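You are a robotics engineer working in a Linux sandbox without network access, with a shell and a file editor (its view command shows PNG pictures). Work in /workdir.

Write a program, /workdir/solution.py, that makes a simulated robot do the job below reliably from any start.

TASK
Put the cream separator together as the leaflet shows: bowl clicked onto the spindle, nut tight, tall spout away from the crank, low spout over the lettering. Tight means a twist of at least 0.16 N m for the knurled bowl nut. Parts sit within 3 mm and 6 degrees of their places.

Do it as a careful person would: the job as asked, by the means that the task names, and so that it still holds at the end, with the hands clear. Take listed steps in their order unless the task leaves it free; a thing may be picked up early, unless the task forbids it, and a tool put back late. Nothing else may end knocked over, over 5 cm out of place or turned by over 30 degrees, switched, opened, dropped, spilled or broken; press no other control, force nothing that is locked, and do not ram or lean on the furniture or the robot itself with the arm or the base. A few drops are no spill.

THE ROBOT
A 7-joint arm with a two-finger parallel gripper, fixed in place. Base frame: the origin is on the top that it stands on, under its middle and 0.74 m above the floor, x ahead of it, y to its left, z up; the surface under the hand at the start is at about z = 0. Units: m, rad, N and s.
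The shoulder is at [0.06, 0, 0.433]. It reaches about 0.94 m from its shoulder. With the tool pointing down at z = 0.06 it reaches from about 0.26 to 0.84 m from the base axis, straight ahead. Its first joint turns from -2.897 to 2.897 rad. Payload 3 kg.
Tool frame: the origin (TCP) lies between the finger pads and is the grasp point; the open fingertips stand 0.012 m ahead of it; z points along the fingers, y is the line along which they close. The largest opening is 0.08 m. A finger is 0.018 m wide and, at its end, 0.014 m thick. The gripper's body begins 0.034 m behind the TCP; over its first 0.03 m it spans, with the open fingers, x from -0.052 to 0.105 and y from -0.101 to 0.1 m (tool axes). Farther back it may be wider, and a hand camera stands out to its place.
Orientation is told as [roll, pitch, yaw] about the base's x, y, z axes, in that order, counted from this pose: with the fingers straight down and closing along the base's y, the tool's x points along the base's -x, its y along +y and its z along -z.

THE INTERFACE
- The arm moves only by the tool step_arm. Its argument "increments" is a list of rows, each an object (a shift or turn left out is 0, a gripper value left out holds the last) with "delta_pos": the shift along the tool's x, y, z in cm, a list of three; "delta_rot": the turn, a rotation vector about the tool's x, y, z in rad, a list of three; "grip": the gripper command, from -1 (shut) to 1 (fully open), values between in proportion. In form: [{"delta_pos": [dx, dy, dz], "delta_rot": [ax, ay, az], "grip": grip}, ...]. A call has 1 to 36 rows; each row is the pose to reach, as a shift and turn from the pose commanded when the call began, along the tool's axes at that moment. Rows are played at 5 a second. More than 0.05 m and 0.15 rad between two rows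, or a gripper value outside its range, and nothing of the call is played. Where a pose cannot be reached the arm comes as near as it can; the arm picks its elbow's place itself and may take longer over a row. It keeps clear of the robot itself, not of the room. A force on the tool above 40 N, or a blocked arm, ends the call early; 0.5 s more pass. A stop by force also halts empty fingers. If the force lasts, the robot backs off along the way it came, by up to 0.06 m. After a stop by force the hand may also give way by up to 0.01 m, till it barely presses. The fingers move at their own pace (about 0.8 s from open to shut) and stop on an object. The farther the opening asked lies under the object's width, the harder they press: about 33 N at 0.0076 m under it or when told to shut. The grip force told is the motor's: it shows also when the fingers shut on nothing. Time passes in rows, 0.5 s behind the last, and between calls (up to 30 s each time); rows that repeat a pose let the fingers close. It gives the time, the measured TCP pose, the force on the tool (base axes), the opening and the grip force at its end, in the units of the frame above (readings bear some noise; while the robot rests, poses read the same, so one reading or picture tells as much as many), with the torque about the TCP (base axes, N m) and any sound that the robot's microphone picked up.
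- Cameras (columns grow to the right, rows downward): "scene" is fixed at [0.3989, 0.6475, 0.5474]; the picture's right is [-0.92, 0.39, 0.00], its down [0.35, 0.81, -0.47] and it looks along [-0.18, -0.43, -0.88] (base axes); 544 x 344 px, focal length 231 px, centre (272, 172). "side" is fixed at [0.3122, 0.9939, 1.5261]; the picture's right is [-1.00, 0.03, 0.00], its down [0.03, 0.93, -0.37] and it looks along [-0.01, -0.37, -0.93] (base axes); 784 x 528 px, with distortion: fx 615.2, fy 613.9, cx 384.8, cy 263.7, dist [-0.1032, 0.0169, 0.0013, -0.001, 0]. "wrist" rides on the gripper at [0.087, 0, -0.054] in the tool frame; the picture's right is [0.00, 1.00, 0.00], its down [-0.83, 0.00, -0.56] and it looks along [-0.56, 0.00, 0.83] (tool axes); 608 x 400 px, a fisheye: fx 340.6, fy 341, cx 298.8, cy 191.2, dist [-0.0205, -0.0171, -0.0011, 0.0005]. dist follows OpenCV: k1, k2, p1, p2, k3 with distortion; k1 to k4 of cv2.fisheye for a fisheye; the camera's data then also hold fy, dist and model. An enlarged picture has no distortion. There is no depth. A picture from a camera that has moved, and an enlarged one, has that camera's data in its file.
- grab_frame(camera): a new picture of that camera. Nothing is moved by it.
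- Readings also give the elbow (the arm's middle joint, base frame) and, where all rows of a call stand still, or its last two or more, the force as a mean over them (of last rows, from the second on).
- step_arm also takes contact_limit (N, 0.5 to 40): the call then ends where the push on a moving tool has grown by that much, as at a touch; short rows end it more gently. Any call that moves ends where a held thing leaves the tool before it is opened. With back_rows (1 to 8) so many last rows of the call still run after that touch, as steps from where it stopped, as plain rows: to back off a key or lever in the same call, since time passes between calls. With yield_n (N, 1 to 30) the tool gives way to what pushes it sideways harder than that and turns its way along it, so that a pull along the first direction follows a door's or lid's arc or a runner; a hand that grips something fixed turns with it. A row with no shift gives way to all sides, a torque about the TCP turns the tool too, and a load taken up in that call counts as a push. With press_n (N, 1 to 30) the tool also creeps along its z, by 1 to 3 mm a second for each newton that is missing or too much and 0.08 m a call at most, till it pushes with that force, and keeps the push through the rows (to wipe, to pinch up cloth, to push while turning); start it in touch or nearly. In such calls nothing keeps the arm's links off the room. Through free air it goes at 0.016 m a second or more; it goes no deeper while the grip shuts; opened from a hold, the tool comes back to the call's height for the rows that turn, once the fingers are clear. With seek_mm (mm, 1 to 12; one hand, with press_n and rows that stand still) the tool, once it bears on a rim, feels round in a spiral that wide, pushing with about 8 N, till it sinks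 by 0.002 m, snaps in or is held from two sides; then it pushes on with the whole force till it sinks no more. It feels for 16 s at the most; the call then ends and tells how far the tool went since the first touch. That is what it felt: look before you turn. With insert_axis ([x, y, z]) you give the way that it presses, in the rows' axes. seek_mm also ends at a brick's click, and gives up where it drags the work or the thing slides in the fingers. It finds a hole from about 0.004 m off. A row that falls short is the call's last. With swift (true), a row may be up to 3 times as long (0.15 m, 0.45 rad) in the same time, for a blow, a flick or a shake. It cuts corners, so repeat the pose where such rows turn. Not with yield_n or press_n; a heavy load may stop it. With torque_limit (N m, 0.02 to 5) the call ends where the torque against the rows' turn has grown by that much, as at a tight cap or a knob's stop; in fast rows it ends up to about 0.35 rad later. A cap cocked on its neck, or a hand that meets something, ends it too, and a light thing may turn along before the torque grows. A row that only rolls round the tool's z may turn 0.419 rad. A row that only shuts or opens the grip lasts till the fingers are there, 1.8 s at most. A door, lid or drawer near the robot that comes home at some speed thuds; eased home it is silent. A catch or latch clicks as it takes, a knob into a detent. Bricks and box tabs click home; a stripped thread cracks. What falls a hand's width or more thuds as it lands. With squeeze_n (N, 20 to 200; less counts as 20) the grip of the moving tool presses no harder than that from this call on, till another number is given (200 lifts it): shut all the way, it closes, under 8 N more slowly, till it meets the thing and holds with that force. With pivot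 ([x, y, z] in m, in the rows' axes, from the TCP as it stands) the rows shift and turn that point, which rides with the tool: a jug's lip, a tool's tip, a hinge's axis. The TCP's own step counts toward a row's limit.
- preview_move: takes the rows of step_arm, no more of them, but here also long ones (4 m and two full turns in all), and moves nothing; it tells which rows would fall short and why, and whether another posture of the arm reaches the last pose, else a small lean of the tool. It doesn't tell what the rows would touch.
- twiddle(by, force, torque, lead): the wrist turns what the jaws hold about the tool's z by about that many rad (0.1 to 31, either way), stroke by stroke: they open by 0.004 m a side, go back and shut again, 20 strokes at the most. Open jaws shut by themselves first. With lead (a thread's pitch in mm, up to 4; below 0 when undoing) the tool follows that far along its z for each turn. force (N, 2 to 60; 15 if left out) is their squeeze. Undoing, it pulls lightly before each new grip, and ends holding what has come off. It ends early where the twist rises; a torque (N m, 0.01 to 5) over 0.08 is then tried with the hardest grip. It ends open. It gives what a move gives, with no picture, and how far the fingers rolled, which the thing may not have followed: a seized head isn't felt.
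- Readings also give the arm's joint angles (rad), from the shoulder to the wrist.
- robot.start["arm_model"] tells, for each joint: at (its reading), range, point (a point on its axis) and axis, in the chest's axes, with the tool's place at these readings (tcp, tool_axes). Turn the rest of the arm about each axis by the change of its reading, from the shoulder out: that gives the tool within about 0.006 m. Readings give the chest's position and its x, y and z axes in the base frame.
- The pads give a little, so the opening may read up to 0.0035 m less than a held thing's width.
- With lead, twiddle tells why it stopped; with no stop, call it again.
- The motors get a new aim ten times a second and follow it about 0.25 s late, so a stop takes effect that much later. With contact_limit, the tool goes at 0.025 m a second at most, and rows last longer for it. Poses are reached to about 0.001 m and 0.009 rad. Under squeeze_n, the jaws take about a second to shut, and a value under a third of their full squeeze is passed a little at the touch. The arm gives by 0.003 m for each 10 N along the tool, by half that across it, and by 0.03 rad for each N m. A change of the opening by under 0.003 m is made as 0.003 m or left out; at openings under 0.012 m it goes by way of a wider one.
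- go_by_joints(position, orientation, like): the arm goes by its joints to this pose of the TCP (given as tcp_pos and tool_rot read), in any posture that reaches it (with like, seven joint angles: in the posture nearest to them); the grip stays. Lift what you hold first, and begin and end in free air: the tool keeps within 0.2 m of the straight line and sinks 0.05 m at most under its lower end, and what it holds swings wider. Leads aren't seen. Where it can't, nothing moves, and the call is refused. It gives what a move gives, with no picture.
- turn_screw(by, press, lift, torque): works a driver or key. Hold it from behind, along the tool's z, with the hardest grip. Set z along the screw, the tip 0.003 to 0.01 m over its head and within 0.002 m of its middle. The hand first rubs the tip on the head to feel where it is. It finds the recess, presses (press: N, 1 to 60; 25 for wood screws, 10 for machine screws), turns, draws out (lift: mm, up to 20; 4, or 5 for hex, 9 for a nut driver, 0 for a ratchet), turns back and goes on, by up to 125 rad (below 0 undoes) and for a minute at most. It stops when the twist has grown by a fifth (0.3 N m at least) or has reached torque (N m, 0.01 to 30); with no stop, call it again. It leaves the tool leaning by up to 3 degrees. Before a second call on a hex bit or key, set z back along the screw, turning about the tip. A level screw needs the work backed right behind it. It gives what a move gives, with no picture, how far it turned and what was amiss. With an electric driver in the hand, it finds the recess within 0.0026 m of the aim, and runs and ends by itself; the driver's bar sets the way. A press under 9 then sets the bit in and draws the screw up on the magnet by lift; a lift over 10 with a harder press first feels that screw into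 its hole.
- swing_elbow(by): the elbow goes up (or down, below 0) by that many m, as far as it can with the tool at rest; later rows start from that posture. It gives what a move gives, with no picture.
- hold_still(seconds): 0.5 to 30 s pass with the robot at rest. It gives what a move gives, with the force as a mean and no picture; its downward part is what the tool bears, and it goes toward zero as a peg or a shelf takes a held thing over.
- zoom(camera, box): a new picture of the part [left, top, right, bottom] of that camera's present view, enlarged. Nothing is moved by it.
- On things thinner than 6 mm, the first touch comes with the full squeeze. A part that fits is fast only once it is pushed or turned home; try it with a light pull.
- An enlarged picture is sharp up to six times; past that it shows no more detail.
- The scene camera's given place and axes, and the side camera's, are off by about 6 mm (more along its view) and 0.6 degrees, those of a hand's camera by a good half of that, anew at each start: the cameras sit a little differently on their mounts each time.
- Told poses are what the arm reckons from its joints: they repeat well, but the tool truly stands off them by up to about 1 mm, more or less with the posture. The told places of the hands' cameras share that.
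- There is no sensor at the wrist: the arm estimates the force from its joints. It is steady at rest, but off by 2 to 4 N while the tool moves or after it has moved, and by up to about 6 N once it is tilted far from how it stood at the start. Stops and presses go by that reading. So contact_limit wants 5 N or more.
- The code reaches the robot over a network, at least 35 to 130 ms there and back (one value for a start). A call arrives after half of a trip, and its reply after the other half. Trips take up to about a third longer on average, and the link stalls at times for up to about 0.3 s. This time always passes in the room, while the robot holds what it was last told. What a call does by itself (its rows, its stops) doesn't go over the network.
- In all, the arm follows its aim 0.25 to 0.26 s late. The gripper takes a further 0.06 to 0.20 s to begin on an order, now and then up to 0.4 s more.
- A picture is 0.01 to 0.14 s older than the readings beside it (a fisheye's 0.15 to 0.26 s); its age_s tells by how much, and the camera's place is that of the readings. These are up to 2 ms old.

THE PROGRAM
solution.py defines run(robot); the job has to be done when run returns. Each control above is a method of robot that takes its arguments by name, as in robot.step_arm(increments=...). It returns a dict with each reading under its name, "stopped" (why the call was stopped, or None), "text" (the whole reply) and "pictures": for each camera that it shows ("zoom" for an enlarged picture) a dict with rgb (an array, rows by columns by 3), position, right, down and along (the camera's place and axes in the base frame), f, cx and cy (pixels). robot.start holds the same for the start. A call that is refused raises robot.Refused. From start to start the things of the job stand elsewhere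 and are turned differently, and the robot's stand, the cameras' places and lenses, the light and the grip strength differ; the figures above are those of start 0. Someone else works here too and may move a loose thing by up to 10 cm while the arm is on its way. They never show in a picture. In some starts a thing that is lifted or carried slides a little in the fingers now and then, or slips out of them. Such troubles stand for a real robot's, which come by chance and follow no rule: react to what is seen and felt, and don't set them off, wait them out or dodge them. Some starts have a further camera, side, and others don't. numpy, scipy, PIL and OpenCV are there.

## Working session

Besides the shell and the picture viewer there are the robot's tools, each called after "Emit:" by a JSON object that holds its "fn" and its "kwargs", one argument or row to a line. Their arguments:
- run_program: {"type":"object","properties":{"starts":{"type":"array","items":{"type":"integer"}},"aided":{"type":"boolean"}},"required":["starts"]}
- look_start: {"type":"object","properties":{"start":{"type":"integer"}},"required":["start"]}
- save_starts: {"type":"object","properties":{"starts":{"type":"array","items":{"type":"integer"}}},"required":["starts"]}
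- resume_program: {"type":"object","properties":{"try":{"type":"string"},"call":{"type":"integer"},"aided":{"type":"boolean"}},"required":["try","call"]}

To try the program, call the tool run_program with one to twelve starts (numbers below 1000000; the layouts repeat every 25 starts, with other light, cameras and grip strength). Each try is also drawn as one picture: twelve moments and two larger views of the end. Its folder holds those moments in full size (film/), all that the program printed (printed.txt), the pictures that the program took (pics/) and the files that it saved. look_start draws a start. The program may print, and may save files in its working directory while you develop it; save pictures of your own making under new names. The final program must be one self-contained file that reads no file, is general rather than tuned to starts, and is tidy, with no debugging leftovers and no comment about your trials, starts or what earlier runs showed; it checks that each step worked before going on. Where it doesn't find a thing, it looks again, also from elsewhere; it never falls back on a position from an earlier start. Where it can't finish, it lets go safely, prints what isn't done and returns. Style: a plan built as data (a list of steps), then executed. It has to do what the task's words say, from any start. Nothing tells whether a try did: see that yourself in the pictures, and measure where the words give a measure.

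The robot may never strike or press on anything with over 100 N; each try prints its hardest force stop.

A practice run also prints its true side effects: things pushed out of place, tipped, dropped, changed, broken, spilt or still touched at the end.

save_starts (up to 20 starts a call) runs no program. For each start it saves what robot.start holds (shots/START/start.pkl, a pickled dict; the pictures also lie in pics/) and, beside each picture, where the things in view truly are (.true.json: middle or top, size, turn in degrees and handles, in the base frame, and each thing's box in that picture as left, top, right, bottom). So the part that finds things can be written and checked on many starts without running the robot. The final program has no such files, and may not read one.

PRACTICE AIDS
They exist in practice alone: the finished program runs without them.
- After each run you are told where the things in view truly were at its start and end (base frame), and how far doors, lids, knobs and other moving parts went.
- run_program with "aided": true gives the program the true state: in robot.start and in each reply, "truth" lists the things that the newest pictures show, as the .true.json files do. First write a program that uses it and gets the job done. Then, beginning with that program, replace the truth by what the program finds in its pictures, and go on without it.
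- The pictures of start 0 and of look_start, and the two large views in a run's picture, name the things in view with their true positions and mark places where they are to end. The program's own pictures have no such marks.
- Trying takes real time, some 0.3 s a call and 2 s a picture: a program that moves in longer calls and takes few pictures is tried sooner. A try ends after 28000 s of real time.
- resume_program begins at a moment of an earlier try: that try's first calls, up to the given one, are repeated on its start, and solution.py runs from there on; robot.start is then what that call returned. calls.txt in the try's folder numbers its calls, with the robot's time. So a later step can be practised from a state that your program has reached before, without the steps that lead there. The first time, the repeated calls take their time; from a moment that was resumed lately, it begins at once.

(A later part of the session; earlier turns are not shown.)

View /workdir/tmp/m.png

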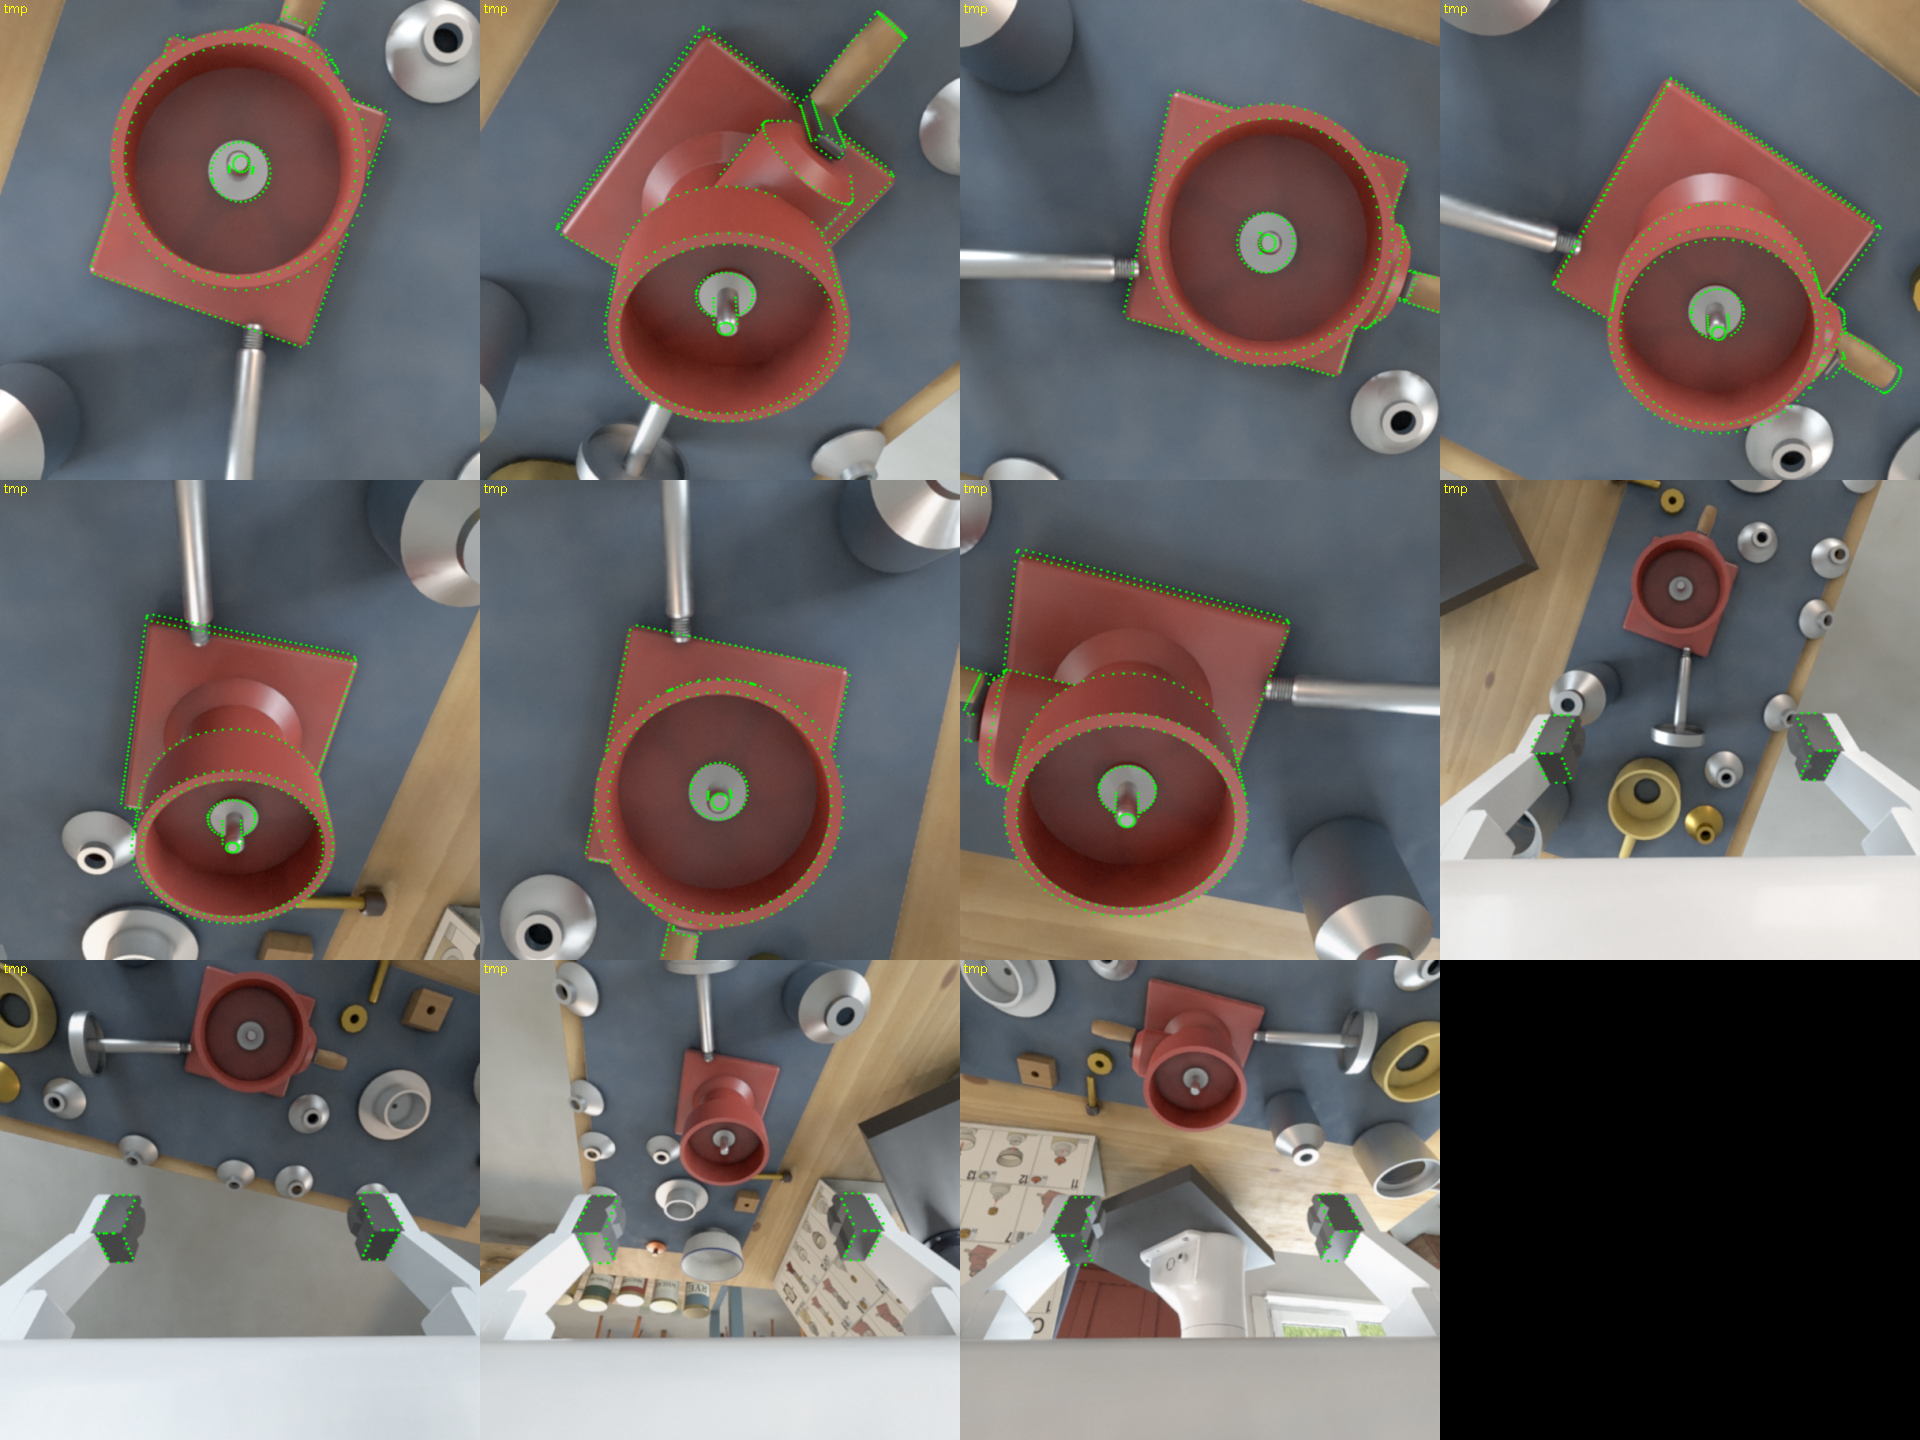

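```bash
cd /workdir && ls && ls src tmp | head -100 && wc -l src/*.py && ps aux | grep python | head
```

```text
data
dev
mk.sh
mont.py
pics
runs
shots
solution.py
src
start0
tmp
src:
a_geom.py
b_shapes.py
c_cam.py
d_find.py
e_kin.py
f_arm.py
g_scene.py
h_plan.py
i_grasp.py
j_job.py

tmp:
a.jpg
a.png
a.txt
a0scene.png
a0side.png
a1side.png
a2side.png
a3side.png
at.py
b.png
b.txt
c.png
c00.png
c01.png
c02.png
c03.png
c04.png
c05.png
c06.png
c07.png
c08.png
c09.png
c10.png
cal.npy
e1.py
e2.py
e3.py
e4.py
e50.py
e51.py
e52.py
e60.py
e61.py
e62.py
e63.py
e70.py
e71.py
e72.py
e73.py
e74.py
f1.txt
f11_14.png
f11_40.png
f2_15.png
f2_40.png
fz10_0.png
fz10_1.png
fz11_0.png
fz11_1.png
fz2_0.png
fz2_1.png
h62.py
h_nest.py
h_pinch.py
hack.py
hm10.pkl
hm11.pkl
hm12.pkl
hm13.pkl
hm2.pkl
l0.png
l1.png
l2.png
l_022_start1.png
l_022_start8.png
lf016_start2.png
lf016_start4.png
lf016_start5.png
m.jpg
m.png
o.png
o1
o1.txt
o2
o2.txt
objs.pkl
p1.py
p2.py
p3.py
p4.py
p5.py
q0.jpg
q1.jpg
q10.jpg
q11.jpg
q2.jpg
q3.jpg
   118 src/a_geom.py
   288 src/b_shapes.py
   117 src/c_cam.py
   160 src/d_find.py
    62 src/e_kin.py
   108 src/f_arm.py
   218 src/g_scene.py
    72 src/h_plan.py
   394 src/i_grasp.py
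   563 src/j_job.py
  2100 total
agent     8241  0.0  0.0   4320  2584 ?        S    22:03   0:00 grep python
```

```bash
cd /workdir && cat src/h_plan.py && cat tmp/at.py && cat tmp/v09.py
```

```text
# ---------------------------------------------------------------- the plan

@dataclass(frozen=True)
class Grip:
    """Where the pads bear on a part, in mm: at one of the `heights` on its axis, or on a wall `out` from it."""
    heights: tuple
    width: float
    depths: tuple            # how far ahead of the TCP that place may lie
    lean: float = 15.0       # the most that the fingers may lean from the part's axis, in degrees
    least: float = 0.0       # and the least
    out: float = 0.0
    flare: float = 0.0       # how far the faces that they bear on lean from that axis, in degrees
    skew: float = 0.0        # how far askew the pads may come onto the lying part, which they turn as they close
    plays: tuple = (8, 4)    # room left for each pad on the way in
    slack: float = 3.0       # and on the way out
    feel: float = 0.0        # how much deeper the fingers go, to a touch
    force: float = 200.0     # the most that they squeeze with, in N


@dataclass(frozen=True)
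class Step:
    """One picture of the leaflet: a part, what it is centred on, and its foot's height (mm) above the mat."""
    name: str
    shape: Shape
    onto: Shape
    seat: float
    entry: float             # its foot's height where it first meets the others
    slide: float = 0.0       # how far above its seat it may be let go
    nests: bool = False      # whether its foot goes into a rim, rather than over a stem or down a hole
    yaw: float = None        # degrees from the crank, for a spout
    finish: str = None       # what fastens it
    travel: float = 0.0      # and how much farther down that takes it


PLAN = [
    Step("bowl bottom", BOWL, HOUSING, 96.5, 125, finish="click", travel=1.5),
    Step("distributor", DISTRIBUTOR, BOWL, 102.3, 222.5, slide=75),
    *(Step(f"disc {k + 1}", DISC, BOWL, 112 + 10 * k, 222.5, slide=70) for k in range(6)),
    Step("top disc", TOP_DISC, BOWL, 172, 222.5, slide=30),
    Step("hood", HOOD, BOWL, 102.3, 222.5, slide=10),
    Step("nut", NUT, BOWL, 210.2, 223.5, finish="tighten", travel=13.3),
    Step("tall spout", TALL_SPOUT, HOUSING, 118.3, 226, nests=True, yaw=180),
    Step("low spout", LOW_SPOUT, TALL_SPOUT, 198.2, 226, nests=True, yaw=-90),
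    Step("float chamber", CHAMBER, LOW_SPOUT, 232.2, 240, nests=True),
    Step("float", FLOAT, CHAMBER, 242.2, 272, slide=2),
    Step("tank", TANK, CHAMBER, 262.5, 272, nests=True),
    Step("stopper", STOPPER, TANK, 273.7, 289, slide=4),
]
TORQUE, PITCH = 0.25, 2      # of the nut, in N m and mm
SQUAT = DISTRIBUTOR, DISC, TOP_DISC, NUT, FLOAT      # these fall back on their feet when let go at a slant

GRIPS = {
    BOWL: [Grip((100, 60, 80, 40), 15.8, (2,), lean=135, plays=(10, 4))],
    DISTRIBUTOR: [Grip((19.5,), 26, (8,)), Grip((1,), 54, (3, 7), lean=180, least=75), Grip((22.5,), 26, (9,), lean=45, least=30)],
    DISC: [Grip((21.5,), 26, (9.2,)), Grip((1,), 58, (3, 7), lean=180, least=75), Grip((23.5,), 26, (9.2,), lean=30, least=30)],
    TOP_DISC: [Grip((22,), 26, (9,)), Grip((1,), 58, (3, 7), lean=180, least=75), Grip((24,), 26, (9.2,), lean=30, least=30)],
    HOOD: [Grip((104.2,), 32, (8.7,)), Grip((69, 45, 20), 68, (7,), lean=135, plays=(6, 4))],
    NUT: [Grip((8,), 31, (6, 2, 9), lean=105), Grip((4,), 31, (8,), lean=150, least=120)],
    TALL_SPOUT: [Grip((80,), 4, (5,), out=47.9, plays=(8, 4, 2.2), slack=2.2), Grip((82,), 4, (7,), lean=60, least=30, out=47.9, slack=2.2)],
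    LOW_SPOUT: [Grip((33,), 4, (4,), out=47.9), Grip((34,), 4, (6,), lean=60, least=30, out=47.9)],
    CHAMBER: [Grip((29,), 58, (3,)), Grip((31,), 58, (7,), lean=75, least=30)],
    FLOAT: [Grip((20,), 12, (7, 10), lean=45, plays=(8, 4, 1.6), slack=1.6), Grip((5.5,), 44, (3, 7), lean=180, least=75)],
    TANK: [Grip((60,), 4, (4,), out=62.5, flare=7.1), Grip((61,), 4, (6,), lean=60, least=30, out=62.5, flare=7.1)],
    STOPPER: [Grip((70, 75), 22, (3, 6, 9), lean=135, plays=(6, 4)), Grip((46, 25), 9.6, (8.5,), lean=135, plays=(6, 4), slack=10),
              Grip((44, 36, 28, 20, 12), 9.6, (8.5,), lean=120, least=60, skew=60, plays=(4,), slack=10),
              Grip((70,), 19.7, (18.3,), lean=0, flare=90, plays=(4.5,), feel=3, force=20),
              Grip((70,), 20.5, (18.3,), lean=105, flare=77, plays=(5,), feel=3, force=20),
              Grip((73,), 24.8, (3, 6, 9), lean=135, out=1.4, flare=25, plays=(4,)),
              Grip((75,), 24.4, (3, 6, 9), lean=135, out=5, flare=45, plays=(4,))],
}
__name__='x'
exec(open('/workdir/dev/sim.py').read())
from collections import Counter
def at_step(run,K):
    job,rob=make(run); st=runstates(run)[K]; sc=job.scene
    sc.stack=[up(t) for t in st['stack']]; sc.loose=[up(t) for t in st['loose']]
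    V=[v for v in pickle.load(open(f'/workdir/runs/{run}/views.pkl','rb')) if v['call']<=st['calls']][-1]
    rob.j=job.kinematics.solve(Pose(*V['tool'])); job.arm.reading=rob.read(); job.arm.aim=job.arm.pose
    return job,rob
def lastfit(run,name):
    for v in pickle.load(open(f'/workdir/runs/{run}/views.pkl','rb'))[::-1]:
        for f in v.get('fits',[]):
            if f['result'][0]==name and f['who']=='inspect': return up(f['result'])
def why(P,part):
    C=Counter(); sc=P.scene; K=P.kinematics; ok=[]
    for h in holds_on(part):
        if not downward(part.pose,h): continue
        tool=part.pose@h.first; w=way_in(part,h); g=Thing(hand(h.opening),tool); gi=GRIPS[part.shape].index(h.grip)
        if sc.height(g.sketch)<MM: r='ground'
        elif room_to_enter(g,w,[part],COLUMN[:6])<MM: r='self'
        elif h.grip.skew and not P.may_slide(part,tool@h.pose.inverse): r='slide'
        elif room_to_enter(g,w,sc.things(part),COLUMN)<=1.5*MM: r='hit '+'+'.join(sorted({SN[o.shape] for o in sc.things(part) if room_to_enter(g,w,[o],COLUMN)<=1.5*MM}))
        else:
            j=K.solve(tool)
            if j is None: r='ik'
            elif P.forearm_room(j,part)<0.02: r='forearm '+'+'.join(SN[o.shape] for o in sc.things(part,sc.pedestal) if room(K.forearm(j),[o],ample=0.05)<0.02)
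            elif P.strain(tool,part)==np.inf: r='ik above'
            else: r='ok'; ok.append(h)
        C[gi,r]+=1
    for k,v in sorted(C.items()): print('  ',k,v)
    return ok
SN={v:k for k,v in SH.items()}
exec(open('/workdir/tmp/at.py').read())
job,rob=at_step('033_start90',16); part=lastfit('033_start90','STOPPER'); sc=job.scene
sc.loose=[t for t in sc.loose if t.shape is not STOPPER]+[part]; part=sc.update(part,squared_up(part))
F=sc.mat.pose; print(F.inverse(part.pose.p)*1000,F.inverse(part.pose(UP*0.07))*1000)
why(job.planner,part)
```

```bash
cd /workdir && sed -n 1,420p src/j_job.py
```

```text
# ---------------------------------------------------------------- doing it

def roundabout(radius):
    """Small shifts to all sides, each far from the one before."""
    return [radius * heading(2.4 * k) for k in range(8)]


class Job:
    def __init__(self, robot):
        self.arm = Arm(robot)
        self.kinematics = self.arm.kinematics
        self.scene = self.planner = None
        self.held = self.origin = None       # the hold on the part between the pads, and where that was taken
        self.astray = None                   # a part that has left the hand and has not been seen since
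        self.surveys = self.attempts = 0     # attempts at the seat with the present hold

    @property
    def carried(self):
        return Thing(self.held.shape, self.arm.pose @ self.held.pose.inverse)

    @property
    def load(self):
        """The hand and what it holds, in tool axes."""
        return [Thing(hand(round(self.arm.gap, 2)), Pose())] + ([self.carried.at(self.held.pose.inverse)] if self.held else [])

    @property
    def remaining(self):
        return PLAN[len(self.scene.stack) - 1:] if self.scene else PLAN

    # ----- getting about

    def check_hold(self):
        if self.held and not self.arm.gripping:
            self.astray, self.held = self.carried, None
            raise Trouble("it slipped out of the fingers")

    def glide(self, *goals, **options):
        """Moves the tool; says why it was stopped, if it was."""
        stopped = self.arm.glide(*goals, **options)
        self.check_hold()
        return stopped

    def reach(self, *goals, **options):
        """Moves the tool through free air; says whether it got to the last goal."""
        for _ in range(3):
            stopped = self.glide(*goals, **options)
            if stopped not in (None, SHORT):
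                self.glide(self.arm.aim.shifted(UP * 0.03), contact_limit=10)
                raise Trouble(f"the arm was stopped: {stopped}")
            goals, miss = goals[-1:], apart(goals[-1], self.arm.pose)
            if miss < 0.003 or miss > 0.03:
                break
        return miss < 0.005

    def rise(self, by, **options):
        self.reach(self.arm.here.shifted(UP * by), **options)

    def cross(self, goal, by_joints):
        """Goes up and across to above the goal; says whether it got there."""
        arm, kinematics = self.arm, self.kinematics
        up, down = self.planner.route(arm.aim, arm.joints, goal, self.load, by_joints) or (None, None)
        if not up or not by_joints and any(map(kinematics.cramp, up + down)):
            return False
        if not by_joints:
            return self.reach(*(kinematics.forward(joints)[0] for joints in between(up[-1], down[-1], 0.1)))
        for joints in waypoints(up) + waypoints([up[-1], down[-1]], 0.6) + waypoints(down[:0:-1] or down):
            try:
                stopped = arm.swing_to(joints)
            except arm.robot.Refused:
                if kinematics.cramp(joints) > 0.3:
                    return False
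                stopped = arm.glide(kinematics.forward(joints)[0])
            self.check_hold()
            if stopped not in (None, SHORT):
                raise Trouble(f"the arm was stopped: {stopped}")
        return norm((arm.pose.p - goal.p)[:2]) < 0.016

    def gets_to(self, goal, onward=0.0):
        """Goes up, across and down again, in a posture in which the arm can go `onward` farther down."""
        arm, bottom = self.arm, goal.shifted(-UP * onward)
        if not any(self.cross(goal, by_joints) and self.planner.may_descend(arm.pose, arm.joints, bottom)
                   for by_joints in (False, True)):
            return False
        slow = np.arange(min(arm.aim.p[2] - goal.p[2], 0.09), 0.004, -0.013)
        return apart(arm.aim, goal) < 0.002 or self.reach(*(goal.shifted(UP * height) for height in slow), goal)

    def move(self, goal, onward=0.0):
        if not self.gets_to(goal, onward):
            raise Trouble("there is no clear way for the arm")

    # ----- looking

    def over(self, point, height):
        """The tool pose for looking down on the table round the point."""
        slant = math.atan2(max(0.03, norm(point[:2]) - 0.52), height)
        return self.arm.aimed(point, height / math.cos(slant), self.kinematics.azimuth(point), 0.47 - slant, 0.47)

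    def move_over(self, point, height, aside=0.0):
        """Takes the camera over the point, or so many rad to one side, as nearly as the arm can get there."""
        pose, outward = self.over(point, height), heading(self.kinematics.azimuth(point))
        leans = sorted((0, 0.3, -0.3, 0.55, -0.55), key=lambda lean: abs(lean - aside))
        if not any(self.gets_to(pose.turned(outward * lean, point)) for lean in leans):
            raise Trouble("the arm finds no place to look from")

    def view_over(self, point, half, height, aside=0.0):
        self.move_over(point, height, aside)
        return self.arm.look(point, half)

    def find_housing(self):
        """Finds the housing, and from several sides of it the true seat of the camera."""
        arm, first = self.arm, self.kinematics.azimuth(self.arm.pose.p)
        arm.set_gap(0.08)
        for azimuth in first + np.array([0, -0.5, 0.5, -1, 1]):
            arm.travel(self.over(0.5 * heading(azimuth), 0.6))
            housing = housing_in(arm.look())
            if housing and housing.score > 0.55:
                break
        else:
            raise Trouble("the housing is not to be seen")
        views, pad_views = [], []
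        for distance, yaw, tilt, off in ((0.34, -1.5, 0.55, 0.45), (0.35, -1.2, 0, 0.6), (0.31, 0, 0.3, 0.3), (0.48, 0.3, 0, 0.35),
                                         (0.35, 1.5, 0, 0.6), (0.33, 1.5, 0.55, 0.7), (0.32, 3.1, -0.1, 0.4)):
            pose = arm.aimed(housing.middle, distance, self.kinematics.azimuth(housing.middle) + yaw, tilt, off)
            if arm.travel(pose):
                views.append(arm.look(housing.cloud, 0.015))
                if len(views) % 2:
                    pad_views.append(arm.look(arm.pose(PADS.sketch), 0.012))
        doubt = spread(0.006, 0.005, 0.015, 0.03)
        housing = max((housing.at(upright(housing.pose.p, housing.pose.yaw + yaw)) for yaw in circle(4)),
                      key=lambda turned: sum(fit(turned, [view], doubt).score for view in views[::2]))
        arm.correction, housing = calibrate(housing, views, pad_views)
        self.scene = Scene(housing)
        self.planner = Planner(self.kinematics, self.scene)

    def find_leaflet(self):
        """Finds where the leaflet stands behind the mat, so that the arm can keep off it."""
        frame, fits = self.scene.mat.pose, []
        spots = self.scene.spots(frame([0, 0.26, 0]), 0.66, 0.16, 0.006)
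        for x, y in ((0.29, 0.26), (0.35, 0.1), (-0.29, 0.26), (-0.35, 0.1)):
            self.rise(max(0.0, 0.42 - self.arm.pose.p[2]))
            self.move_over(frame([x, y, 0.05]), 0.54)
            view, near = self.arm.look(), spots[abs(frame.inverse(spots)[:, 0] - x) < 0.35] * [1, 1, 0]
            guesses = distinct(scan(LEAFLET, 0, frame.yaw + np.arange(-0.8, 0.8, 0.04), view, near, 0.004), 5)
            fits += [fit(guess, [view], spread(0.006, 0.001, 0.005, 0.04)) for guess in guesses]
            if any(thing.score > 0.4 for thing in fits):
                break
        self.scene.leaflets = distinct(fits, 1)

    def take_stock(self, views, spots):
        """Brings the list of loose things up to date; a spout is seen from above, where nothing hides its tube."""
        scene = self.scene
        for thing in scene.take_stock([step.shape for step in self.remaining] + [HOLDER], views, spots):
            if thing.shape in SPOUTS:
                view, others = [self.view_over(thing.middle, 0.13, 0.33)], scene.things(thing)
                scene.update(thing, best_spin(fit(thing, view, spread(0.003, 0.003, 0.05), others), view, others))

    def survey(self):
        """Looks along the whole table for the loose parts, each time from other places."""
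        frame, count = self.scene.mat.pose, 5 + self.surveys % 3
        across, height = (0.02, -0.06, 0.1)[self.surveys % 3], (0.52, 0.46, 0.42)[self.surveys % 3]
        self.surveys += 1
        self.arm.set_gap(0.08)
        views = [self.view_over(frame([x, across, 0]), 0.52 * height, height) for x in np.linspace(0.44, -0.44, count)]
        self.take_stock(views, self.scene.spots(frame([0, 0.04, 0]), 0.62, 0.28))

    def look_round(self, part):
        """Looks for what has moved round the part's place; and for the part, if it is missing, on top of other things too."""
        scene, point = self.scene, part.middle * [1, 1, 0]
        self.rise(0.03)
        self.arm.set_gap(0.08)
        self.take_stock([self.view_over(point, 0.2, 0.46)], scene.spots(point, 0.16, 0.16))
        if len(scene.loose_like(part.shape)) < sum(step.shape is part.shape for step in self.remaining):
            spots = scene.perches(point, 0.13)
            views = [self.view_over(point + UP * spots[:, 2].max(), 0.12, 0.3, aside) for aside in (0.3, -0.3)]
            scene.loose += scene.rummage(part.shape, views, spots)

    def inspect(self, thing):
        """The thing as seen from where the hand is now; None where too little of it is in view."""
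        others, view = self.scene.things(thing), self.arm.look(thing.sketch, 0.02)
        if len(view.outline(thing, others)[0]) < 40:
            return None
        seen = fit(thing, [view], spread(0.004, 0.003, 0.06, 0.05), others)
        if seen.score < 0.6:
            seen = max(seen, fit(thing, [view], spread(0.01, 0.005, 0.15, 0.2), others), key=lambda t: t.score)
        seen.score -= max(0, colour_miss(seen, [view], others) - 0.25)
        if seen.pose.tilt > 1 and abs(self.scene.height(seen.cloud)) < 0.005:
            seen = self.scene.grounded(seen, view)
        seen = like_spun(seen, thing)
        return right_way_up(seen, [view], others) if thing.shape is NUT else seen

    def in_hand(self):
        """Measures how the part sits between the pads."""
        tool, part = self.arm.pose, Thing(CLOSE_UP.get(self.held.shape, self.held.shape), self.carried.pose)
        views = [self.arm.look(part.pose(part.shape.solids[0].surface(12 * MM)), 0.014)]
        slips = [np.r_[size * axis, 0, 0, 0] for size, axis in zip((0.002, 0.0005, 0.002), tool.R.T)]
        twists = [size * np.r_[np.cross(axis, part.middle - tool.p), axis] for size, axis in zip((0.02, 0.08, 0.03), tool.R.T)]
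        doubt = np.array(slips + twists)
        seen = fit(part, views, doubt, self.scene.stack)
        if seen.score < 0.65:
            seen = max(seen, fit(part, views, 3 * doubt, self.scene.stack), key=lambda t: t.score)
        if part.shape in SPOUTS:
            views.append(self.arm.look(part.sketch))
            if len(views[1].outline(Thing(TUBES[part.shape], seen.pose), [seen])[0]) > 25:
                seen = best_spin(seen, views, self.scene.stack, 0.25)
        if seen.score > 0.35:
            self.held = replace(self.held, pose=like_spun(seen, part).pose.inverse @ tool)

    # ----- taking a part

    def look_closely(self, part, gripper):
        """Corrects the places of the part and of what stands close to it or to the gripper."""
        scene = self.scene
        near = [thing for thing in scene.loose if thing is not part
                and min(room(gripper, [thing], COLUMN[:5]), room(part, [thing]) + 0.008) < 0.015]
        for thing in near + [part]:
            seen = self.inspect(thing)
            if seen and seen.score > 0.45:
                seen = scene.update(thing, seen)
            elif thing is part or seen and seen.score < 0.2 and not scene.doubted(thing):
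                scene.dismiss(thing)
                self.look_round(thing)
                raise Trouble("things are not where they were")
        return seen

    def hover_at(self, part, hold):
        above = hover(part, hold)
        self.move(above, above.p[2] - (part.pose @ hold.first).p[2])

    def approach(self, part, seat=None):
        """Hovers over the part, ready to take it; gives it with the hold, or None if the hand has no room."""
        scene, planner = self.scene, self.planner
        for second_look in (False, True, True):
            part = scene.update(part, squared_up(part))
            hold = planner.any_grasp(part, seat)
            if second_look and not hold:
                break
            gripper = Thing(hand(hold.opening), part.pose @ hold.first) if hold else Thing(hand(0.08), Pose(part.middle, TOOL_DOWN))
            planner.tried.append(gripper.pose)
            self.arm.set_gap(hold.opening if hold else 0.08)
            in_sight = hold and planner.in_sight(part, hold)
            if in_sight:
                self.hover_at(part, hold)
            else:
                self.move_over(part.middle, 0.3)
            part = self.look_closely(part, gripper)
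            if hold and planner.pick_cost(part, hold) < np.inf:
                if not in_sight:
                    self.hover_at(part, hold)
                return part, hold
        return None

    def make_room(self, part, seat=None):
        """Like `approach`, for a neighbour that keeps the hand from the part."""
        part = min(self.scene.loose_like(part.shape), key=lambda seen: norm(seen.middle - part.middle))
        self.planner.shunned = [part]
        neighbours = self.planner.in_the_way(part, seat)
        return next(filter(None, (self.approach(other) for other in neighbours if other in self.scene.loose)), None)

    def choose(self, step):
        """Hovers over the part to take next: one that the step would shut in, the step's own, or one that is in its way."""
        scene, seat = self.scene, self.berth(step)
        if not scene.loose_like(step.shape):
            self.survey()
        if not scene.loose_like(step.shape):
            self.astray = Thing(step.shape, self.seat(step))
            raise Trouble("it is not to be seen on the table")
        coming = Thing(step.shape, self.seat(step))
        for part in self.planner.shut_in_by(coming):
            self.planner.shunned = [coming]
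            if part in scene.loose and (found := self.approach(part) or self.make_room(part)):
                return found
        self.planner.shunned = []
        for part in sorted(scene.loose_like(step.shape), key=lambda thing: -thing.score):
            if part in scene.loose and (found := self.approach(part, seat)):
                return found
        part = scene.loose_like(step.shape)[0]
        if not scene.on_stack(part):
            if found := self.make_room(part, seat):
                return found
            part = scene.loose_like(step.shape)[0]
            if not self.shove(part) and not scene.doubted(part):
                scene.dismiss(part)
                self.survey()
        self.planner.tried.clear()
        raise Trouble("there was no room for the hand round it")

    def shove(self, part):
        """Pushes the part gently out of a corner; says whether there was a way."""
        start, end = self.planner.shove(part) or (None, None)
        if not start:
            return False
        self.arm.set_gap(0)
        self.move(start.shifted(UP * 0.03), 0.03)
        if self.lower(start, 0.002, contact_limit=6, pace=0.003):
            self.glide(end, contact_limit=8, pace=0.005)
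            self.reach(self.arm.aim.shifted(0.004 * unit(start.p - end.p)))
        self.scene.loose.remove(part)
        self.look_round(part.shifted((end.p - start.p) / 2))
        return True

    def pick(self, step):
        arm, (part, hold) = self.arm, self.choose(step)
        tool, way = part.pose @ hold.first, way_in(part, hold)
        before = tool.shifted(-way)
        self.reach(before.shifted((arm.aim.p - before.p) * UP), before, pace=0.012)
        arrived = self.lower(tool, 0.002, hold.grip.feel * MM, unit(way), contact_limit=6)
        if arrived:
            arm.close(hold.grip.force)
        if not (arrived and arm.gripping and -0.004 < arm.gap - hold.width < 0.003):
            arm.set_gap(hold.opening)
            self.reach(before, pace=0.012)
            self.look_round(part)
            raise Trouble("the fingers did not close on it as they should" if arrived else "the fingers met something on their way in")
        self.scene.loose.remove(part)
        self.held, self.attempts = hold, 0
        shift = self.planner.way_out(self.carried, Thing(hand(hold.width), tool))
        self.origin = self.carried.pose.shifted(shift)
        if shift.any():
            self.reach(arm.aim.shifted(UP * 0.002), arm.aim.shifted(UP * 0.002 + shift), pace=0.005)
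        self.rise(0.04, pace=0.011)
        self.in_hand()

    # ----- setting a part down

    def seat(self, step):
        """Where the part belongs: on the spindle's line, or between that and the mouth of the part under it."""
        housing, mouth = self.scene.stack[0].pose, self.scene.spindle
        if step.onto not in (HOUSING, BOWL):
            base = next(thing.pose for thing in self.scene.stack if thing.shape is step.onto)
            mouth = 0.4 * mouth + 0.6 * base(UP * (housing.p[2] + step.entry * MM - base.p[2]))
        return upright([*mouth[:2], housing.p[2] + step.seat * MM], housing.yaw + math.radians(step.yaw or 0))

    def berth(self, step, yaws=None):
        yaws = [0] if step.yaw is not None else circle(12) if yaws is None else yaws
        return Berth([self.seat(step) @ upright([0, 0, 0], yaw) for yaw in yaws], step.slide * MM,
                     0.1 if step.finish == "tighten" else STEEPEST + 0.1)

    def holding(self, pose):
        """The tool's pose that puts the held part at this one."""
        return pose @ self.held.pose

    def lower(self, goal, within, beyond=0.0, way=-UP, **feel):
        """Goes straight along the way to the goal's level, or to a touch `beyond` it; says whether the tool got within so much."""
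        arm = self.arm
        for _ in range(5):
            before = arm.pose.p
            self.glide(arm.aim.shifted(way * ((goal.p - arm.aim.p) @ way + beyond)), **feel)
            if (goal.p - arm.pose.p) @ way < within:
                return True
            if (arm.pose.p - before) @ way < MM:
                break
        return False

    def let_go(self):
        self.arm.set_gap(self.held.release)
        self.astray, self.held = self.carried, None
        self.rise(0.055, pace=0.014)
        self.arm.set_gap(0.07)

    def park(self, seat=None):
        """Sets the held part down on a free place, such that it can be taken from there to the seat."""
        places = (self.planner.place(self.carried, self.held, berth)[1]
                  for berth in self.planner.berths(self.carried, seat) if berth is not seat)
        goal = next(filter(None, places), self.origin)
        over = goal.shifted(UP * 0.025)
        self.move(self.holding(over), 0.025)
        self.in_hand()
        self.reach(self.holding(over), pace=0.012)
        self.lower(self.holding(goal), 0.002, 0.002, contact_limit=6, pace=0.002)
        self.let_go()
        part, self.astray = self.astray, None
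        if abs(part.shape.rests - part.pose.tilt).min() < 0.3:
            self.scene.loose.append(part.shifted(-UP * self.scene.height(part.cloud)))
        else:
            self.look_round(part)

    def set_down_here(self):
        self.lower(self.arm.aim.shifted(-UP * self.scene.height(self.carried.cloud)), 0.002, contact_limit=6)
        self.let_go()

    def line_up(self, step):
        """Holds the part over its seat; gives the pose at which to let go, or None if the hold does not allow it."""
        seat, yaws = self.seat(step), None
        for _ in range(5):
            goal = self.planner.place(self.carried, self.held, self.berth(step, yaws))[1]
            if goal is None:
                if yaws is None:
                    return None
                yaws = None
                continue
            yaws, height = [goal.yaw - seat.yaw], seat.p[2] + (step.entry - step.seat + 22) * MM - goal.p[2]
            self.move(self.holding(goal.shifted(UP * height)), height)
            self.in_hand()
            if apart(self.carried.pose, goal.shifted(UP * height)) < 0.006:
                return goal
        raise Trouble("it will not stay still in the fingers")

    def ease_down(self, goal, beyond=0.0):
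        """Lowers the part to the goal's height, giving way to what guides it; says whether it got there."""
        return self.lower(self.holding(goal), 0.0025, beyond, pace=0.003, yield_n=3, contact_limit=10)

    def thread_on(self, step, goal):
        """Lowers a part over a stem or down a hole, and feels for the way if it catches."""
        beyond = 0.003 if goal.p[2] < self.seat(step).p[2] + MM else 0
        goal = goal.shifted(UP * step.travel * MM)
        if self.ease_down(goal, beyond):
            return True
        self.in_hand()
        if self.carried.pose.p[2] < goal.p[2] + 0.0025:
            return True
        if self.held.grip.flare:
            return self.peck(goal, beyond)
        self.arm.do("step_arm", increments=[{}] * 4, press_n=8, seek_mm=3, insert_axis=(-UP @ self.arm.pose.R).tolist())
        return self.ease_down(goal, beyond)

    def peck(self, goal, beyond):
        """Tries one place after another round the goal, with a part that would turn in the fingers if it were dragged."""
        over = goal.shifted(UP * (self.carried.pose.p[2] + 0.005 - goal.p[2]))
```

```bash
cd /workdir && sed -n 420,570p src/j_job.py
```

```text
        over = goal.shifted(UP * (self.carried.pose.p[2] + 0.005 - goal.p[2]))
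        for aside in roundabout(0.002):
            self.glide(self.holding(over), self.holding(over.shifted(aside)), pace=0.004)
            if self.ease_down(goal.shifted(aside), beyond):
                return True
        return False

    def nest(self, goal):
        """Lowers a wide part into the rim under it, a little to this side or that if it catches, and centres it on the spindle."""
        over, feel = goal.shifted(UP * 0.011), {"pace": 0.003, "contact_limit": 10}
        centred = goal.shifted((self.scene.spindle - goal.p) * [1, 1, 0])
        for aside in [0, *roundabout(0.0014)]:
            if not self.lower(self.holding(over), 0.002, **feel):
                break
            self.in_hand()
            self.glide(self.holding(over.shifted(aside)), **feel)
            self.lower(self.holding(goal), 0.0025, **feel)
            self.in_hand()
            if self.carried.pose.tilt < 0.03 and self.carried.pose.p[2] < goal.p[2] + 0.0025:
                self.glide(self.holding(centred.shifted(UP * MM)), **feel)
                return self.lower(self.holding(centred), 0.0025, MM, contact_limit=6)
        return False

    def insert(self, step, goal):
        """Lowers the lined-up part to the goal, or else lifts it off again."""
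        above = goal.shifted(UP * (self.seat(step).p[2] + (step.entry - step.seat + 6) * MM - goal.p[2]))
        self.reach(self.holding(above), pace=0.012)
        if not (self.nest(goal) if step.nests else self.thread_on(step, goal)):
            self.glide(self.arm.here.shifted(UP * (above.p[2] - self.carried.pose.p[2])), pace=0.006, yield_n=3)
            raise Trouble("it does not go down")

    def click(self, step):
        """Presses the part down, each time harder, till it is heard to snap in."""
        for force in (14, 22, 30, 37):
            if not self.arm.heard_click:
                self.glide(self.arm.aim.shifted(-UP * 0.02), contact_limit=force, pace=0.003)
        if not self.arm.heard_click:
            self.rise(0.04, pace=0.005)
            raise Trouble("it does not click home")

    def tighten(self, step):
        """Runs the nut down till the twist rises with it on its seat; else takes it off again."""
        for _ in range(4):
            stopped = self.arm.do("twiddle", by=25, force=20, torque=TORQUE, lead=PITCH)
            if stopped:
                break
        if "twist" in (stopped or "") and self.carried.pose.p[2] < self.seat(step).p[2] + 0.003:
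            return
        for _ in range(4):
            if self.arm.do("twiddle", by=-25, force=30, torque=2 * TORQUE, lead=-PITCH):
                break
        self.let_go()
        raise Trouble("it does not run down tight")

    def place(self, step):
        """Takes the held part to its seat; or sets it down again, if it is another or the hold won't do."""
        if self.held.shape is not step.shape:
            return self.park()
        self.attempts += 1
        goal = self.line_up(step) if self.attempts < 3 else None
        if goal is None:
            return self.park(self.berth(step))
        self.arm.heard_click = False
        self.insert(step, goal)
        if step.finish:
            getattr(self, step.finish)(step)
        self.let_go()
        self.account_for(step, fastened=bool(step.finish))

    def account_for(self, step, fastened=False):
        """Finds out where the part went that left the hand: onto its seat, or elsewhere."""
        scene, part, seat = self.scene, self.astray, self.seat(step)
        if part.shape is not step.shape or norm((part.middle - seat.p)[:2]) > 0.1:
            self.astray = None
            return self.look_round(part)
        seated = part.at(upright(seat.p, part.pose.yaw if step.yaw is None else seat.yaw))
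        azimuth, rim, views = self.kinematics.azimuth(seat.p), part.shape.bounds[1][1], []
        for pose in (self.over(seated.middle, 0.3) if part.shape in SPOUTS else None,
                     *(self.arm.aimed(seated.middle, 0.25, azimuth + yaw) for yaw in (0.0, 1.2))):
            if pose:
                self.gets_to(pose)
            views.append(self.arm.look(np.vstack([seated.sketch, part.sketch]), 0.06 if part.shape in SPOUTS else 0.02))
            seen = max((fit(guess, views, spread(0.0015, 0.004, 0.03, 0.05), scene.stack) for guess in (seated, part)),
                       key=lambda thing: thing.score)
            if part.shape in SPOUTS:
                seen = best_spin(seen, views, scene.stack)
            off = seated.pose.inverse @ seen.pose
            good = (seen.score > 0.5 and norm(off.p[:2]) < (0.003 if step.onto is BOWL else 0.0023) and -0.005 < off.p[2] < 0.0022
                    and off.tilt < min(0.08, 0.0018 / rim) and (step.yaw is None or abs(off.yaw) < 0.07))
            if good:
                break
        self.astray = None
        if fastened or good and not step.finish:
            return scene.stack.append(seen if good else seated)
        if seen.score > 0.5 and off.p[2] > -0.005:
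            if not step.finish and norm(off.p) < 0.005 and off.tilt < 0.1 and not self.planner.within_reach(seen):
                print(f"{step.name}: it may sit up to {norm(off.p) / MM:.0f} mm off, where the fingers cannot get at it")
                return scene.stack.append(seen)
            scene.loose.append(seen)
            raise Trouble("it does not sit right")
        self.look_round(part)
        raise Trouble("it is not on its seat")

    def fit_part(self, step):
        """Works at the step till the part is seen on its seat."""
        self.planner.tried.clear()
        for _ in range(18):
            try:
                if self.astray:
                    self.account_for(step)
                elif self.held:
                    self.place(step)
                else:
                    self.pick(step)
            except (Trouble, self.arm.robot.Refused) as trouble:
                print(f"{step.name}: {trouble}")
            if step not in self.remaining:
                return
        raise Trouble(f"the {step.name} would not go on")

    def withdraw(self):
        """Sets down what is in the hand, and takes the hand clear."""
        for set_down in (self.park, self.park, self.set_down_here):
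            try:
                if self.held:
                    set_down()
                return self.rise(max(0.0, 0.5 - self.arm.pose.p[2]))
            except Exception as trouble:
                print(f"On withdrawing: {trouble}")


def run(robot):
    job = Job(robot)
    try:
        job.find_housing()
        job.find_leaflet()
        job.survey()
        for step in PLAN:
            job.fit_part(step)
    except Exception as trouble:
        print(f"Stopped: {trouble}. Not done: {', '.join(step.name for step in job.remaining)}.")
    else:
        print("The separator is together.")
    job.withdraw()
```

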